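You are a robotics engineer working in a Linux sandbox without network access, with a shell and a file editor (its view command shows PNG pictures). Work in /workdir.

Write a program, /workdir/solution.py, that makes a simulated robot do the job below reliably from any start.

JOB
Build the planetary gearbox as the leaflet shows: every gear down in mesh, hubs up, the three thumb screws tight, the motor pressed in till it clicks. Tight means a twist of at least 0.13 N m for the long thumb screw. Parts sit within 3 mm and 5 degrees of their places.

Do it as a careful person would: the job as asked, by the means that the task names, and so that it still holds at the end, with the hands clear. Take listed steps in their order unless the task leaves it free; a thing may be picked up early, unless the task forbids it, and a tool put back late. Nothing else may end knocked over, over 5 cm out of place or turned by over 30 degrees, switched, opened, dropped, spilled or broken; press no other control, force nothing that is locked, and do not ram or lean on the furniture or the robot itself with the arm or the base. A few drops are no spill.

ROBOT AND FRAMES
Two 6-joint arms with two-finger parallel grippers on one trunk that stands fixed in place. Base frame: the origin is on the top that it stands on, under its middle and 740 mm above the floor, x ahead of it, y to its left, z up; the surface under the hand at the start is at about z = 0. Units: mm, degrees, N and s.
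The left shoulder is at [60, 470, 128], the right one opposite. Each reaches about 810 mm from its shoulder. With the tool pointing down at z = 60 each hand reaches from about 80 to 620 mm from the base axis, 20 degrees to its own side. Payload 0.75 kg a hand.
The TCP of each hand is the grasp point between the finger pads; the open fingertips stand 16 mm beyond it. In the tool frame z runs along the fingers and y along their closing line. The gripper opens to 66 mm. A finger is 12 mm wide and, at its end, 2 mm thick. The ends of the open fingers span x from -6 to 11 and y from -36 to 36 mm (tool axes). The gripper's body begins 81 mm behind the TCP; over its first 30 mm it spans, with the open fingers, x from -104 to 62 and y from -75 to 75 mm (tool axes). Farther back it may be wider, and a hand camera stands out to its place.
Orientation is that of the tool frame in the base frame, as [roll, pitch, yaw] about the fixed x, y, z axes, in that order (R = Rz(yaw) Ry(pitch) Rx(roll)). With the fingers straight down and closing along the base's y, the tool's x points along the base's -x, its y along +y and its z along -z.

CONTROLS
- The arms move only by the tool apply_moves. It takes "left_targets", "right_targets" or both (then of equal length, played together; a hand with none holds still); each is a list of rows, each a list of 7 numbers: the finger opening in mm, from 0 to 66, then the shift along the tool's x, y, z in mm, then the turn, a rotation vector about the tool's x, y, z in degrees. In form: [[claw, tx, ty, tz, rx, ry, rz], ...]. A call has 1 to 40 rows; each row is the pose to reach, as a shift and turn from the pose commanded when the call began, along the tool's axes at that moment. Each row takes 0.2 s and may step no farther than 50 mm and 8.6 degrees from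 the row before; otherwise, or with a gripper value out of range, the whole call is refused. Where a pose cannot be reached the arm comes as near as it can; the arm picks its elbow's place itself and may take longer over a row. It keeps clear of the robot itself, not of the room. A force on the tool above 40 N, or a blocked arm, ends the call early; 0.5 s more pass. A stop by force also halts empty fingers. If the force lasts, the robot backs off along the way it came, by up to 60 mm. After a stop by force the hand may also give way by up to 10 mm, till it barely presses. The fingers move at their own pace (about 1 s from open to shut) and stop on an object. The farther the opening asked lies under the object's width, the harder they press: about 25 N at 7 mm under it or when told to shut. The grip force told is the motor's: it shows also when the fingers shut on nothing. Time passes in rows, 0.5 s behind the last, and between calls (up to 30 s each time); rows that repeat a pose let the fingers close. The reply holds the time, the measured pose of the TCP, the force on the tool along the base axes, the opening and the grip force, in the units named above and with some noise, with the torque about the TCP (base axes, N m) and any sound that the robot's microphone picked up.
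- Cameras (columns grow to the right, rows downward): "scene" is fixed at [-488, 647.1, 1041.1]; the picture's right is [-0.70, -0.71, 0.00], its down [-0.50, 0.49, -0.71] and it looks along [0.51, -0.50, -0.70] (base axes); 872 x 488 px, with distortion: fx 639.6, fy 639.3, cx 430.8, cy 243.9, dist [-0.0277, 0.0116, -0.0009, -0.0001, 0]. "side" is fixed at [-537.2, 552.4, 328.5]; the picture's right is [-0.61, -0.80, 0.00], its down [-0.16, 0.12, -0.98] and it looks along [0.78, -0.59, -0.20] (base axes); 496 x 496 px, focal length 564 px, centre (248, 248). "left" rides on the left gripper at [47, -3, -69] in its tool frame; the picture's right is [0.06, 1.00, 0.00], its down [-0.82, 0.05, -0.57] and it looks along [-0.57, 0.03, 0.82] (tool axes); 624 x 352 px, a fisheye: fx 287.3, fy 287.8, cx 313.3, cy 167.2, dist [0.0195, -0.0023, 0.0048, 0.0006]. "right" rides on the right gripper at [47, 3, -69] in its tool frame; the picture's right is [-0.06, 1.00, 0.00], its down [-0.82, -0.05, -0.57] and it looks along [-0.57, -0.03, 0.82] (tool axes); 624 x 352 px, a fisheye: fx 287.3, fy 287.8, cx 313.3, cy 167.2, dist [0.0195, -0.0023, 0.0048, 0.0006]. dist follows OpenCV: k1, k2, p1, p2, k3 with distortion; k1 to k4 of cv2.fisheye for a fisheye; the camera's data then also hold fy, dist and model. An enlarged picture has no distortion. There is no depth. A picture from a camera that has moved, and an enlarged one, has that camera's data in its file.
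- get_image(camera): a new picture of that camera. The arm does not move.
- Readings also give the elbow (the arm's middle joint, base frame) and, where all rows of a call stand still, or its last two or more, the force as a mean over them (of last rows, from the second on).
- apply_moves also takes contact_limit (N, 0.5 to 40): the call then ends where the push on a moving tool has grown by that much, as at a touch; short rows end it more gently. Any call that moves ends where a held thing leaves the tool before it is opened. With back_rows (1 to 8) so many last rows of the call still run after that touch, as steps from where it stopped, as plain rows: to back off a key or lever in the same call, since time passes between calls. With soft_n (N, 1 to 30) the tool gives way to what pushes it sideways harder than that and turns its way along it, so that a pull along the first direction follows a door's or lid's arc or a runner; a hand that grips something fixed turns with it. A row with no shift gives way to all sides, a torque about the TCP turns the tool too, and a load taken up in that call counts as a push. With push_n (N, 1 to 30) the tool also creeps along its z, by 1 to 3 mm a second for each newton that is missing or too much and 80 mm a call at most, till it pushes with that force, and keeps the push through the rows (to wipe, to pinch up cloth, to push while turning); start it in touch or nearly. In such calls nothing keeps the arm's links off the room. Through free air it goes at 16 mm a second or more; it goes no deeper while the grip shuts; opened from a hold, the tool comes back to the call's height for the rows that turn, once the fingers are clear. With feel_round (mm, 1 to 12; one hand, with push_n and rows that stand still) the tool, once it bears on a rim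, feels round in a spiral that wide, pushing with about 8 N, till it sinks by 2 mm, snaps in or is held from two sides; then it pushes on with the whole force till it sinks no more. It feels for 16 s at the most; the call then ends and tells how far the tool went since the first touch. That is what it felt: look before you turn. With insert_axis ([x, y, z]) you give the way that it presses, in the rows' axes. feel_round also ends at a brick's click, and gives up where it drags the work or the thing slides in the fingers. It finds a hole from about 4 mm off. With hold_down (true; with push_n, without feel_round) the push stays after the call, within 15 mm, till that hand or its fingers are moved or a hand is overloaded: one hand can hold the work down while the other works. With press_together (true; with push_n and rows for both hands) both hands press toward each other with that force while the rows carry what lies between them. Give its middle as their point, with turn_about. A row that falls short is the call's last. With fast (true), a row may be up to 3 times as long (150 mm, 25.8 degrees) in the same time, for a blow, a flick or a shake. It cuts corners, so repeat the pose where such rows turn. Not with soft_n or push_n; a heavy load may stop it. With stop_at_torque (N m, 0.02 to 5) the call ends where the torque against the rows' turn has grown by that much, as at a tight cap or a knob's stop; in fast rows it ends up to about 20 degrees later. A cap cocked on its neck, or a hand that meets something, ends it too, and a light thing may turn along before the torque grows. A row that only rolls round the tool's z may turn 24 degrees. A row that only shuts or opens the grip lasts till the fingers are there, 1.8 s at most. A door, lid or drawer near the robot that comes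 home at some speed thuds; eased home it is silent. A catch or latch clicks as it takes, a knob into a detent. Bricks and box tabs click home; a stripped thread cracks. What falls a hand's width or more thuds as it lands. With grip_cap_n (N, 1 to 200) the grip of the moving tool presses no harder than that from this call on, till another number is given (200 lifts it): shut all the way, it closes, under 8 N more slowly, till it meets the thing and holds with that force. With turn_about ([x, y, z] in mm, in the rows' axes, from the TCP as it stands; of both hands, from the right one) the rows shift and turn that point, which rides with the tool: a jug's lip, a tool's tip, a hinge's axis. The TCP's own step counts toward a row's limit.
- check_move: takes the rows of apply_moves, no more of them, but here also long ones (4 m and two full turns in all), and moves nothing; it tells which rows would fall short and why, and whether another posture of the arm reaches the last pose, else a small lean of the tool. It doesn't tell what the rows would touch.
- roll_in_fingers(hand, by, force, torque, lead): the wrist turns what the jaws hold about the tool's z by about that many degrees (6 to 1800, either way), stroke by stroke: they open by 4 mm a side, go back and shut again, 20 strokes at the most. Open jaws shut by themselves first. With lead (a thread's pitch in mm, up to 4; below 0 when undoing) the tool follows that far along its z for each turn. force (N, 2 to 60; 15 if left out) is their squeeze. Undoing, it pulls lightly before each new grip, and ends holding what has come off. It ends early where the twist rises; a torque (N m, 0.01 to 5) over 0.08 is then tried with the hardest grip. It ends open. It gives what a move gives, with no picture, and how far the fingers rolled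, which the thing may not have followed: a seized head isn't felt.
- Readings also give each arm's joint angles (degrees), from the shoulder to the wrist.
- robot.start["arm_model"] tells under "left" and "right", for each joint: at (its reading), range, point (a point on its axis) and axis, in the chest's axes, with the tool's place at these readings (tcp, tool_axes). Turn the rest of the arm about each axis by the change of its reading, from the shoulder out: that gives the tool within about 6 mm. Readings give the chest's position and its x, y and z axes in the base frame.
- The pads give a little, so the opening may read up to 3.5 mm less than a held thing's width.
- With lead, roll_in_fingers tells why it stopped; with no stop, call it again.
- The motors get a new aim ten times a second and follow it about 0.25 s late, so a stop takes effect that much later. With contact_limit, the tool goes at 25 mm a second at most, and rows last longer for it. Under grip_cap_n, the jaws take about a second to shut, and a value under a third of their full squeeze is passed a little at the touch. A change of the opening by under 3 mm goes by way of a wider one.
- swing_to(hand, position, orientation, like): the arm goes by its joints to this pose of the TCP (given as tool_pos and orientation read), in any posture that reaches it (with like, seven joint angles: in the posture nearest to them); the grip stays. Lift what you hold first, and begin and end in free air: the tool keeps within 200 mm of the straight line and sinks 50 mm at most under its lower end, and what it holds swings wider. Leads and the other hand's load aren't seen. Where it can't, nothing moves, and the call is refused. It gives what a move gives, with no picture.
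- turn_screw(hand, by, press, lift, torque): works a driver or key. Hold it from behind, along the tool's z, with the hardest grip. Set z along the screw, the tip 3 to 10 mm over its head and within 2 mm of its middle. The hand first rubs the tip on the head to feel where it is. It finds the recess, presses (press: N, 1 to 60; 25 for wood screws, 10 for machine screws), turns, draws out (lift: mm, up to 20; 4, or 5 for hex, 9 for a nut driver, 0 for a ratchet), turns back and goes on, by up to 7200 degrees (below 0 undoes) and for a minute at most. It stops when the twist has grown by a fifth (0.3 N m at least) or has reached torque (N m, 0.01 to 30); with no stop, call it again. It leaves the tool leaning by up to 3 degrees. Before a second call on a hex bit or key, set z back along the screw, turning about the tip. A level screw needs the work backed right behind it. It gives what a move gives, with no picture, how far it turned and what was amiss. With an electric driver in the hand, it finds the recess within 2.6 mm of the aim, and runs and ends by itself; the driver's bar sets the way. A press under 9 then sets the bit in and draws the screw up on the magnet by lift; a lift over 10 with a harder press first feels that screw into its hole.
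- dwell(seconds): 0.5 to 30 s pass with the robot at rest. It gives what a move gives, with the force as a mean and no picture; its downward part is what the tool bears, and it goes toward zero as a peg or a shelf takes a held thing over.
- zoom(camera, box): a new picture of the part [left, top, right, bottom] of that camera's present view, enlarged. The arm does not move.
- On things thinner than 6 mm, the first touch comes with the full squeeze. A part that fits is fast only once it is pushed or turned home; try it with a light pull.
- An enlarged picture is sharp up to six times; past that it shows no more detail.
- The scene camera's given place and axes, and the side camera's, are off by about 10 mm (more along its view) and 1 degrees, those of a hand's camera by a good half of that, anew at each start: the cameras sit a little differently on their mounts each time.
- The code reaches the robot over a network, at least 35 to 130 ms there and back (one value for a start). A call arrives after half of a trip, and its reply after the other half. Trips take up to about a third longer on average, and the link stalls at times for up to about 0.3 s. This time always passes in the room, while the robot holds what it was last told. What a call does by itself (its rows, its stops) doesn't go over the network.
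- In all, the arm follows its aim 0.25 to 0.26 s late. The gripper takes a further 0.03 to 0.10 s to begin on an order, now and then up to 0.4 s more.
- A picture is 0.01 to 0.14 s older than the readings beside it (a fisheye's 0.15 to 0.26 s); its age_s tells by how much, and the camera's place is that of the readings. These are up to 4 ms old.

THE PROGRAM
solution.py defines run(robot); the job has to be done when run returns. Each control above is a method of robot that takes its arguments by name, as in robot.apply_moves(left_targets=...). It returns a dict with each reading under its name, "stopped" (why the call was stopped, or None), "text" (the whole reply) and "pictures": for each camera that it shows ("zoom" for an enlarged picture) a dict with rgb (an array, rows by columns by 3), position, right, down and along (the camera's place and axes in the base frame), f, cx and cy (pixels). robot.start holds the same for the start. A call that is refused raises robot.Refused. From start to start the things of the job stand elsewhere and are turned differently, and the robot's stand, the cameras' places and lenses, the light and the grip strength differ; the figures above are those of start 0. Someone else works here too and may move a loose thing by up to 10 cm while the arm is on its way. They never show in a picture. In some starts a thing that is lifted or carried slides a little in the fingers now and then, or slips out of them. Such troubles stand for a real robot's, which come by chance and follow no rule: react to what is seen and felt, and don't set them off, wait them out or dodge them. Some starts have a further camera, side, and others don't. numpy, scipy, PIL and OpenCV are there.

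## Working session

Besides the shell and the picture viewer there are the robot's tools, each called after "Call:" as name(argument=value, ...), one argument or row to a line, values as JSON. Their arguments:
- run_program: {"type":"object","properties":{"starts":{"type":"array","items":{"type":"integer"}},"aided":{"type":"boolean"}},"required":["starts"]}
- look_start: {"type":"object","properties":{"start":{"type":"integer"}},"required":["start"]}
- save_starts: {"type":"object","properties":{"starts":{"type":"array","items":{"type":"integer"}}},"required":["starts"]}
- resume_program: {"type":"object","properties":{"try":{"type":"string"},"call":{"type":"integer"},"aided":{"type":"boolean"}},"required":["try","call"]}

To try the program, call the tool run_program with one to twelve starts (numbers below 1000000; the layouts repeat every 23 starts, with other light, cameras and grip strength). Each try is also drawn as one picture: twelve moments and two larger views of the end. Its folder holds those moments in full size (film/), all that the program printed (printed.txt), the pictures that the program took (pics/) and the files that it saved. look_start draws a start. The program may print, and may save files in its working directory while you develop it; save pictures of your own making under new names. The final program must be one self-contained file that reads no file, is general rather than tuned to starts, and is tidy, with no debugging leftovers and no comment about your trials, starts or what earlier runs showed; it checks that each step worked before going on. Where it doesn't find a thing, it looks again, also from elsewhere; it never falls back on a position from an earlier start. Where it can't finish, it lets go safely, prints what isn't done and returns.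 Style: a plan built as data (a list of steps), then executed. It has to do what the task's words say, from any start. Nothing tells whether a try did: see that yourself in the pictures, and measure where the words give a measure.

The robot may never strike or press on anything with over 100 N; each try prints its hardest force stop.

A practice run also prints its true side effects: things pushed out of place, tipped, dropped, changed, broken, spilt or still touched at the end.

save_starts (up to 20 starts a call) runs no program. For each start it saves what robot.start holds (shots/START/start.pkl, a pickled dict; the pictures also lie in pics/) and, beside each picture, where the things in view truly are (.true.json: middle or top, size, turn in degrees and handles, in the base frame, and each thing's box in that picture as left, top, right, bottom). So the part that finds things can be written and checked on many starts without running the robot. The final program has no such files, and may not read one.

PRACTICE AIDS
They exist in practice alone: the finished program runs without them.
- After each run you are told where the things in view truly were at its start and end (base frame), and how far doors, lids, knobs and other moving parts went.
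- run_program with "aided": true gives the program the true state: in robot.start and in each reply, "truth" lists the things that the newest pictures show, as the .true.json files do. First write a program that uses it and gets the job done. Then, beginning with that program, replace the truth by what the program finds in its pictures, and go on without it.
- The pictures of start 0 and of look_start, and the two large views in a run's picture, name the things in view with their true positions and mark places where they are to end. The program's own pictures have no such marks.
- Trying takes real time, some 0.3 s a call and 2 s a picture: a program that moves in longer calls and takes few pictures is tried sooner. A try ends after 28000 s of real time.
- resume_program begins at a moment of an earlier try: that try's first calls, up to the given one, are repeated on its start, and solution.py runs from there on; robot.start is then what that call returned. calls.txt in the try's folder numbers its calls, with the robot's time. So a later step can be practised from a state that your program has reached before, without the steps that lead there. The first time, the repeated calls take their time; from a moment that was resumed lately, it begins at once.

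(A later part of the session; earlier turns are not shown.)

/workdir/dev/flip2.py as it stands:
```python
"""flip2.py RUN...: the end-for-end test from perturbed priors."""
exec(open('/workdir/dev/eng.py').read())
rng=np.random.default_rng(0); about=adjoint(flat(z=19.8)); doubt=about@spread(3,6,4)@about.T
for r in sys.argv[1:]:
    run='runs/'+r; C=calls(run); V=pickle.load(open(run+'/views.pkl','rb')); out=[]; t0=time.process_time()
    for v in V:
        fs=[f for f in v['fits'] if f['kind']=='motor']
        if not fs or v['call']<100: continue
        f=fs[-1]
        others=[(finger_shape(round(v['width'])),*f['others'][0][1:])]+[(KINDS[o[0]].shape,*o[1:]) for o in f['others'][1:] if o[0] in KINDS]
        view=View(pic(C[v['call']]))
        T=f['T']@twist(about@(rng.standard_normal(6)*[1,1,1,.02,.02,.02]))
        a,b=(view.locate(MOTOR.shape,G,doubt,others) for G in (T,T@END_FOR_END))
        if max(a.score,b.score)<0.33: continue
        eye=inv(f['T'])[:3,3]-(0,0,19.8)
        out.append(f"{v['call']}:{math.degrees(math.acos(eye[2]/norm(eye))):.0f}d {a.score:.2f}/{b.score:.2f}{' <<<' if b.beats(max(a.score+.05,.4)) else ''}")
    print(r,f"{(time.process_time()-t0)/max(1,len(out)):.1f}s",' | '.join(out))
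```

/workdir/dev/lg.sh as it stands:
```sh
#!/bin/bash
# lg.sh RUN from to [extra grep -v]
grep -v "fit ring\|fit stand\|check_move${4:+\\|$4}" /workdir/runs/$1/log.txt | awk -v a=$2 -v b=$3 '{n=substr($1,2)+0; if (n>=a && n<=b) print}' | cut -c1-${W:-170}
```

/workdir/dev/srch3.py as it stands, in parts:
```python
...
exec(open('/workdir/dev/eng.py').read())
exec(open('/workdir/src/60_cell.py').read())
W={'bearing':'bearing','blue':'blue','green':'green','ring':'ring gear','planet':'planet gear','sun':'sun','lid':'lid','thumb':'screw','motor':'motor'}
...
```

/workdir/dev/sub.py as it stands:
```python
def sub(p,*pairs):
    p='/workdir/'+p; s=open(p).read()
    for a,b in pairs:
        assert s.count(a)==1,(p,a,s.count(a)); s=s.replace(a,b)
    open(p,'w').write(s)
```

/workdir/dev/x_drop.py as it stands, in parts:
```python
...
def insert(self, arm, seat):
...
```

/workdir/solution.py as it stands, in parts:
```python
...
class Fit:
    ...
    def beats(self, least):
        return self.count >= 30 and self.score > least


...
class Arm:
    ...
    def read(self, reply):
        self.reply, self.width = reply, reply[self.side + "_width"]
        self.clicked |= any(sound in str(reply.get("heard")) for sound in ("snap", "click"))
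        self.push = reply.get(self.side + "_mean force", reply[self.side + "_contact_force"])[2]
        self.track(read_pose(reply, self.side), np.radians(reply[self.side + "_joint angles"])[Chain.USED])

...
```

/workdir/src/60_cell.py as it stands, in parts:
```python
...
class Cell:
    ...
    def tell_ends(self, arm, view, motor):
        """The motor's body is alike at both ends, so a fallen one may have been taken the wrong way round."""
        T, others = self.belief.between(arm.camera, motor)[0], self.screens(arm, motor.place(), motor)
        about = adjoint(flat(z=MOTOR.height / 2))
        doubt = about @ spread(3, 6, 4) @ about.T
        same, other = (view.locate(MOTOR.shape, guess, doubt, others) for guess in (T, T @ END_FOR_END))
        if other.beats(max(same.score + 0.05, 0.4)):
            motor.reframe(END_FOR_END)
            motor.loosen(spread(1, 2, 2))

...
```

Call:
resume_program(
  try="031_start46",
  call=693,
)

```text
start 46: the program ran to its end; ended at 1486 s after 83 calls; force stops 0; side effects: none; picture: runs/032_start46/film.png
truly, at the start (base frame, mm): gearbox stand middle [195.0, -3.0, 20.0], turned -95.0 degrees; wide ball bearing middle [75.0, 140.0, 13.0], turned -90.0 degrees; blue planet carrier middle [95.0, 330.0, 33.0], turned -90.0 degrees; green planet carrier middle [95.0, 230.0, 29.0], turned -90.0 degrees; orange ring gear middle [230.0, 308.0, 23.0], turned -90.0 degrees; yellow planet gear middle [123.0, -144.0, 18.0], turned -94.0 degrees; yellow planet gear middle [119.0, -204.0, 18.0], turned -87.0 degrees; yellow planet gear middle [115.0, -264.0, 18.0], turned -80.0 degrees; orange ring gear middle [230.0, 172.0, 23.0], turned -90.0 degrees; yellow planet gear middle [63.0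, -140.0, 18.0], turned -94.0 degrees; yellow planet gear middle [59.0, -200.0, 18.0], turned -87.0 degrees; yellow planet gear middle [55.0, -260.0, 18.0], turned -81.0 degrees; red sun gear middle [137.0, 140.0, 24.0], turned -90.0 degrees; grey gearbox lid middle [234.0, -188.0, 32.0], turned -94.0 degrees; long thumb screw middle [180.0, -363.0, 63.0], turned -94.0 degrees; long thumb screw middle [118.0, -359.0, 63.0], turned -94.0 degrees
truly, at the end (base frame, mm): gearbox stand middle [194.0, -7.0, 20.0], turned -96.0 degrees; wide ball bearing middle [194.0, -7.0, 40.0], turned -82.0 degrees; blue planet carrier middle [194.0, -7.0, 42.0], turned -40.0 degrees; green planet carrier middle [194.0, -7.0, 71.0], turned -25.0 degrees; orange ring gear middle [201.0, -8.0, 70.0], turned -96.0 degrees; yellow planet gear middle [186.0, 15.0, 59.0], turned -87.0 degrees; yellow planet gear middle [217.0, -11.0, 59.0], turned -86.0 degrees; yellow planet gear middle [184.0, -29.0, 84.0], turned -86.0 degrees; orange ring gear middle [201.0, -8.0, 45.0], turned -96.0 degrees; yellow planet gear middle [179.0, -25.0, 59.0], turned -86.0 degrees; yellow planet gear middle [180.0, 13.0, 84.0], turned -89.0 degrees; yellow planet gear middle [217.0, -5.0, 84.0], turned -117.0 degrees; red sun gear middle [194.0, -7.0, 91.0], turned -82.0 degrees; grey gearbox lid middle [204.0, -8.0, 103.0], turned -96.0 degrees; long thumb screw middle [242.0, -12.0, 79.0], turned -55.0 degrees; long thumb screw middle [174.0, 37.0, 79.0], turned -21.0 degrees
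The gearbox is built.
cpu 34
```

```bash
cd /workdir; bash dev/lg.sh 032_start46 690 800 | grep -v "arrive\|follow_carrier\|fit lid" | cut -c1-170 | head -90
```

```text
[693 0s] ===== 20 the motor into the lid real 0
[695 0s]   choose_grip w 42 lean in part 40 take [ 215.59 -266.43   28.03] facing -73 lean 51 put facing -7.6354107092720795 cpu 1.8
[697 1342s]   travel right to [ 215.59 -266.43   74.72] yaw -73 miss [-0.68  0.01 -0.9 ]
[698 1342s]       fit motor: 0.36 n445 paint 1.0 d [-1.62  0.41  0.04] [-0.23 -0.8   3.25] chi 1.1 f682 0.3s
[698 1342s]       fit motor: 0.46 n454 paint 1.0 d [2.44 0.51 0.01] [ 0.14 -1.63 -3.18] chi 1.1 f682 0.3s
[698 1342s]       fit motor: 0.46 n454 paint 1.0 d [2.44 0.51 0.01] [ 0.15 -1.63 -3.18] chi 2.1 f682 0.2s
[698 1342s]   TROUBLE in resight : the motor is the other way round
[698 1342s]   recover False
[709 1342s]   choose_grip w 42 lean in part 50 take [ 220.09 -282.1    29.3 ] facing -72 lean 40 put facing None cpu 3.1
[710 1350s]   travel right to [ 220.09 -282.1    75.18] yaw -72 miss [ 1.38 -0.52  0.75]
[711 1350s]       fit motor: 0.53 n407 paint 0.8 d [-0.4   0.5   0.44] [ 0.14  0.66 -0.09] chi 0.2 f1122 0.3s
[711 1350s]       fit motor: 0.57 n304 paint 0.8 d [-0.03  0.41 -0.47] [-0.1   0.45  0.07] chi 0.2 f1122 0.2s
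[711 1350s]       fit motor: 0.53 n407 paint 0.8 d [-0.36  0.5   0.44] [ 0.13  0.61 -0.12] chi 1.4 f1122 0.2s
[711 1350s]   resight [ 210.92 -255.6    32.07] yaw 108.3 tilt [  0.18 -89.94]
[714 1356s]       fit motor: 0.50 n430 paint 0.8 d [-0.2  -0.09  0.01] [0.11 0.26 0.35] chi 0.1 f967 0.3s
[714 1356s]       fit motor: 0.53 n321 paint 0.8 d [ 0.04 -0.06 -0.08] [ 0.01 -0.11  0.01] chi 0.0 f967 0.2s
[714 1356s]       fit motor: 0.50 n426 paint 0.8 d [-0.2  -0.07  0.02] [0.07 0.23 0.16] chi 0.7 f967 0.2s
[714 1356s]   resight [ 210.98 -255.56   31.94] yaw 108.5 tilt [ -0.07 -89.76]
[718 1364s]   grip (30,) width 41.6 force 32.1 tips [ 219.75 -282.73   29.03] F [ 2.5  -1.44  3.5 ]
[720 1367s]       fit motor: 0.53 n444 paint 0.8 d [-0.12 -0.01  0.33] [-0.52  0.31 -0.08] chi 0.2 f853 0.4s
[720 1367s]       fit motor: 0.46 n358 paint 0.8 d [-0.06  0.37  0.08] [ 0.53 -0.72  0.12] chi 0.2 f853 0.3s
[720 1367s]       fit motor: 0.53 n444 paint 0.8 d [-0.12 -0.01  0.32] [-0.52  0.31 -0.08] chi 0.8 f853 0.2s
[720 1367s]   inspect width 41.6 tips in part [-3.03  0.06 28.22] [-26.     0.25 -31.9 ] yaw 179.5 tilt [  0.04 -49.8 ]
[722 1376s]   travel right to [ 240.57 -308.36   95.76] yaw -4 miss [-1.81 -1.17 -2.01]
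[725 1383s]   sink 26.5 tips [ 240.84 -307.49   63.35] F [-3.36 -0.69  6.58]
[726 1385s]   grip (56,) width 55.6 force 0.1 tips [ 240.93 -307.48   63.35] F [ 0.13 -1.27  1.11]
[727 1387s]   set down at [ 237.92 -307.24   35.13] yaw 175.7 tilt [0.07 0.21] tilt 0 lean 50 cpu 6
[727 1387s]   recover False
[728 1393s]   travel right to [ 197.89 -307.23  195.  ] yaw 0 miss [-1.22 -1.94 -1.71]
[729 1393s]       heaps (None, 27, 14) [[0.47, 387.79, -187.44], [0.42, 431.79, -157.44], [0.32, 471.79, -155.44], [0.32, 370.79, -224.44], [0.31, 246.79, -336.44], [0.24
[729 1393s]     identify motor at 247 -336 4
[731 1397s]   travel right to [ 246.79 -336.44  101.41] yaw 0 miss [-0.51 -2.13  0.49]
[732 1397s]       search: 0.26 n229 paint 0.6 5.3s
[732 1397s]     identify motor at 264 -287 4
[734 1405s]   travel right to [ 263.79 -287.44  101.41] yaw 0 miss [-2.16 -3.7  -1.9 ]
[735 1405s]       search: 0.23 n189 paint 1.0 5.0s
[735 1405s]     identify motor at 263 -398 4
[737 1414s]   travel right to [ 262.79 -398.44  101.41] yaw 0 miss [-1.82 -0.11 -0.73]
[738 1414s]       search: 0.14 n237 paint 0.5 5.2s
[739 1423s]   travel right to [ 197.89 -307.23  195.  ] yaw 0 miss [-1.07 -2.37 -1.33]
[740 1423s]       fit motor: 0.57 n384 paint 0.1 d [ 1.46 -1.35 -1.35] [-0.51 -1.11  1.94] chi 2.0 f503 0.5s
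[741 1423s]       fit motor: 0.63 n388 paint 0.1 d [-0.77  0.67  2.05] [ 0.27  1.25 -0.16] chi 0.8 f1639 0.2s
[741 1423s]       fit motor: 0.41 n410 paint 0.1 d [-0.09  0.48 -2.1 ] [-0.27  1.24  0.12] chi 0.8 f1639 0.2s
[741 1423s]       fit motor: 0.63 n387 paint 0.1 d [-0.72  0.68  2.06] [ 0.27  1.18 -0.15] chi 1.8 f1639 0.2s
[741 1423s]   admit motor missing 0 [ 238.11 -307.62   35.65] yaw 85.8 tilt [-0.27  0.02] tilt 0 span [13.1 75.4]
[743 1423s]   choose_grip w 42 lean in part 0 take [ 237.98 -307.6    62.65] facing -4 lean 0 put facing -7.619268555765403 cpu 24.6
[744 1429s]   travel right to [ 237.98 -307.6    97.36] yaw -4 miss [-0.71 -2.79  0.56]
[745 1429s]       fit motor: 0.62 n419 paint 0.4 d [-0.22  0.04 -0.43] [ 0.13  0.07 -0.02] chi 0.2 f977 0.3s
[745 1429s]       fit motor: 0.38 n432 paint 0.4 d [ 0.19 -0.07  0.43] [-0.13  0.03  0.03] chi 0.2 f977 0.3s
[745 1429s]       fit motor: 0.62 n419 paint 0.4 d [-0.22  0.03 -0.43] [ 0.13  0.07 -0.02] chi 0.6 f977 0.2s
[745 1429s]   resight [ 238.11 -307.79   35.32] yaw 85.8 tilt [-0.17  0.07]
[748 1435s]       fit motor: 0.61 n420 paint 0.6 d [-0.04 -0.22  0.04] [ 0.02  0.08 -0.02] chi 0.1 f848 0.3s
[748 1435s]       fit motor: 0.37 n435 paint 0.6 d [-0.02 -0.25 -0.09] [-0.04  0.09  0.02] chi 0.1 f848 0.3s
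[748 1435s]       fit motor: 0.61 n420 paint 0.6 d [-0.03 -0.22  0.04] [ 0.02  0.08 -0.02] chi 0.3 f848 0.2s
[748 1435s]   resight [ 238.31 -307.81   35.35] yaw 85.8 tilt [-0.15  0.13]
[750 1439s]   grip (30,) width 41.6 force 33.3 tips [ 237.92 -308.41   62.5 ] F [1.15 0.84 4.43]
[752 1442s]       fit motor: 0.58 n393 paint 0.8 d [-0.61  0.12  0.15] [ 0.07 -0.05 -0.03] chi 0.2 f872 0.3s
[752 1442s]       fit motor: 0.32 n403 paint 0.8 d [ 0.65  0.05 -0.15] [-0.12 -0.06  0.03] chi 0.2 f872 0.3s
[752 1442s]       fit motor: 0.58 n393 paint 0.8 d [-0.6   0.12  0.15] [ 0.07 -0.05 -0.03] chi 0.8 f872 0.2s
[752 1442s]   inspect width 41.6 tips in part [-0.07  0.2  27.04] [ -2.36   0.11 -43.04] yaw 89.8 tilt [ 0.12 -0.09]
[753 1449s]   travel right to [195.82  -8.6  166.69] yaw -7 miss [-1.26 -1.56  0.34]
[754 1449s]       fit motor: 0.57 n394 paint 0.8 d [0.02 0.04 0.04] [ 0.07 -0.03  0.  ] chi 0.0 f870 0.8s
[754 1449s]       fit motor: 0.31 n404 paint 0.8 d [ 0.   -0.01 -0.03] [-0.13 -0.01 -0.01] chi 0.0 f870 0.8s
[754 1449s]       fit motor: 0.57 n394 paint 0.8 d [0.02 0.06 0.05] [ 0.09 -0.03  0.01] chi 0.2 f870 0.1s
[754 1449s]   inspect width 41.6 tips in part [-0.07  0.18 27.01] [ -2.41   0.13 -43.01] yaw 89.8 tilt [ 0.21 -0.12]
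[757 1455s]   offset motor [ 0.14 -0.49 16.05] tilt 0.2 turn 0.1
[758 1457s]   sink 9.0 tips [195.27  -8.87 152.36] F [ 2.51  7.83 -0.51]
[758 1457s]   offset motor [-0.23  0.12  8.73] tilt 0.1 turn 0.2
[759 1459s]   sink 11.2 tips [194.89  -9.22 151.5 ] F [0.99 1.58 7.96]
[759 1459s]   offset motor [-0.49  0.15  7.88] tilt 1.0 turn 0.4
[760 1459s]       fit motor: 0.58 n362 paint 0.7 d [-0.07  0.22  0.12] [ 0.26  0.08 -0.01] chi 0.1 f870 0.7s
[760 1459s]       fit motor: 0.31 n370 paint 0.7 d [ 0.02  0.01 -0.09] [-0.24  0.07 -0.02] chi 0.1 f870 0.7s
[760 1459s]       fit motor: 0.58 n362 paint 0.7 d [-0.07  0.22  0.12] [ 0.25  0.08 -0.01] chi 0.5 f870 0.1s
[760 1459s]   inspect width 41.6 tips in part [-0.06  0.12 26.95] [ -2.6    0.07 -42.95] yaw 89.8 tilt [ 0.45 -0.03]
[761 1459s]   offset motor [0.09 0.27 6.36] tilt 0.9 turn 0.0
[762 1462s]   grip (48,) width 47.6 force 0.0 tips [195.93  -9.03 149.85] F [0.73 1.93 0.68]
[764 1465s]       fit motor: 0.65 n346 paint 0.7 d [-0.79  0.27 -5.96] [0.28 1.04 0.07] chi 7.2 f918 0.5s
[764 1465s]   offset motor [ 0.01 -0.06  0.37] tilt 0.2 turn 0.1
[764 1465s]   sits True
[765 1465s] ===== 21 the motor pressed home real 245
[766 1468s]   travel right to [195.48  -9.21 176.47] yaw -8 miss [-2.17  0.02 -0.16]
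[769 1476s]    * apply_moves {'heard': 'snap'}
[769 1476s]   press (15,) tips [194.73  -8.73 157.2 ] F [ 1.08  2.3  13.91]
[773 1480s]   travel right to [195.48  -9.21 176.47] yaw -8 miss [-0.17 -1.02 -1.38]
[775 1480s]       fit motor: 0.65 n238 paint 0.6 d [ 0.08 -0.05  0.04] [-0.17 -0.21 -0.04] chi 0.2 f953 0.5s
[775 1480s]   offset motor [ 0.01 -0.02  0.44] tilt 0.2 turn -0.1
[776 1486s]   travel right to [ 200. -320.  205.] yaw 0 miss [-2.95  0.14 -1.54]
[776 1486s] END real 289
```

View /workdir/runs/032_start46/film.png

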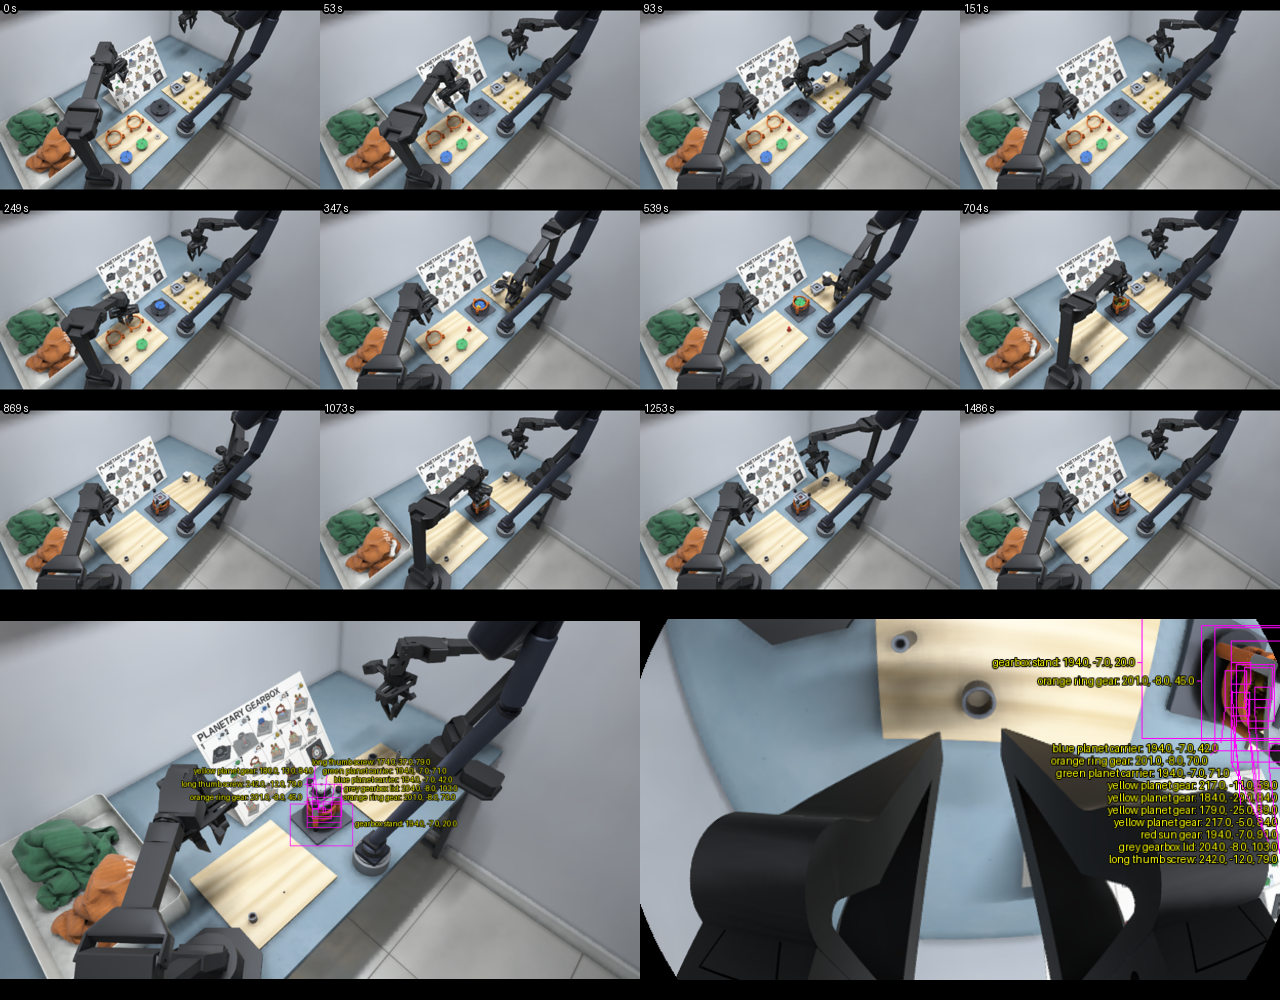

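```bash
cd /workdir; python3 - <<'EOF'
import sys; sys.path.insert(0,'/workdir/dev')
from sub import sub
sub('src/60_cell.py',('''        if other.beats(max(same.score + 0.05, 0.4)):
''','''        if other.beats(max(same.score + 0.05, 0.4)) and other.score * other.count > same.score * same.count:
'''))
EOF
sed -i 's/if b.beats(max(a.score+.05,.4)) else/if b.beats(max(a.score+.05,.4)) and b.score*b.count>a.score*a.count else/; s/{a.score:.2f}\/{b.score:.2f}/{a.score:.2f}*{a.count}\/{b.score:.2f}*{b.count}/' dev/flip2.py
(python3 dev/flip2.py 031_start46 > /tmp/f1.txt &  python3 dev/flip2.py 032_start46 > /tmp/f2.txt; wait); cat /tmp/f1.txt /tmp/f2.txt
python3 dev/build.py dev dev/x_drop.py dev/x_steps.py; (SEED=1 timeout 200 python3 dev/mock.py 2>&1 | tail -3)
python3 dev/build.py final; awk 'length>120' solution.py | wc -l; python3 -m pyflakes solution.py 2>&1 | head; grep -n -i "debug\|trial\|practice\|truth\|pickle\|open(" solution.py | head; sed -n 1,40p solution.py; rm -rf /tmp/src_bak_0450; cp -r src /tmp/src_bak_0450
```

```text
031_start46 1.0s 636:19d 0.61*414/0.37*428 | 639:22d 0.62*422/0.37*436 | 644:25d 0.56*390/0.30*400 | 690:83d 0.44*508/0.42*488 | 693:98d 0.45*383/0.58*501 <<< | 698:32d 0.36*445/0.46*454 <<< | 701:25d 0.37*426/0.46*443 <<< | 706:12d 0.47*334/0.55*274 | 708:12d 0.55*332/0.74*358 <<< | 716:12d 0.52*304/0.73*358 <<< | 720:9d 0.53*295/0.69*261 <<< | 733:20d 0.38*283/0.42*274 | 744:19d 0.41*282/0.46*289 | 755:20d 0.39*280/0.43*285
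032_start46 0.9s 698:149d 0.46*454/0.36*445 | 711:78d 0.51*427/0.53*335 | 714:76d 0.49*444/0.49*353 | 720:72d 0.53*444/0.45*357 | 741:13d 0.63*388/0.41*410 | 745:19d 0.62*419/0.38*432 | 748:22d 0.61*420/0.37*434 | 752:26d 0.58*393/0.32*403 | 754:26d 0.57*394/0.31*404 | 760:26d 0.58*362/0.31*370 | 764:20d 0.65*338/0.36*351 | 775:19d 0.65*238/0.34*292
/workdir/solution.py 2292 lines
Not done: the motor pressed home
cpu 26
ok
/workdir/solution.py 2054 lines
0
python3.13: No module named pyflakes
4:where the parts lie, how a part sits in the fingers and how the arm's readings differ from the truth.
"""Builds the planetary gearbox of the leaflet with two arms and their hand cameras.

Every part is known as a wire model. Fitting these models to enlarged hand-camera pictures tells
where the parts lie, how a part sits in the fingers and how the arm's readings differ from the truth.
"""
import contextlib
import functools
import itertools
import math
from dataclasses import dataclass

import cv2
import numpy as np
from scipy.linalg import block_diag
from scipy.spatial import ConvexHull
from scipy.spatial.transform import Rotation

inv = np.linalg.inv
norm = np.linalg.norm


# ---------------------------------------------------------------- rigid motions (mm, radians)

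def turn(vector):
    return cv2.Rodrigues(np.asarray(vector, float))[0]


def turn_vector(R):
    return Rotation.from_matrix(R).as_rotvec()


def pose(R=None, p=(0, 0, 0)):
    T = np.eye(4)
    if R is not None:
        T[:3, :3] = R
    T[:3, 3] = p
    return T


def flat(x=0.0, y=0.0, z=0.0, yaw=0.0):
```

```bash
cd /workdir; grep -c "snap\|heard" dev/mock.py; python3 - <<'EOF'
import ast,sys
src=open('/workdir/solution.py').read(); t=ast.parse(src)
defs={n.name for n in ast.walk(t) if isinstance(n,(ast.FunctionDef,ast.ClassDef))}
tops={x.id for n in t.body if isinstance(n,ast.Assign) for tg in n.targets for x in ast.walk(tg) if isinstance(x,ast.Name)}
used={n.id for n in ast.walk(t) if isinstance(n,ast.Name) and isinstance(n.ctx,ast.Load)}|{n.attr for n in ast.walk(t) if isinstance(n,ast.Attribute)}
print('unused',sorted((defs|tops)-used))
EOF
md5sum solution.py
```

```text
0
unused ['assume']
0eec4a37f7853a437d8d97d71b43ff86  solution.py
```

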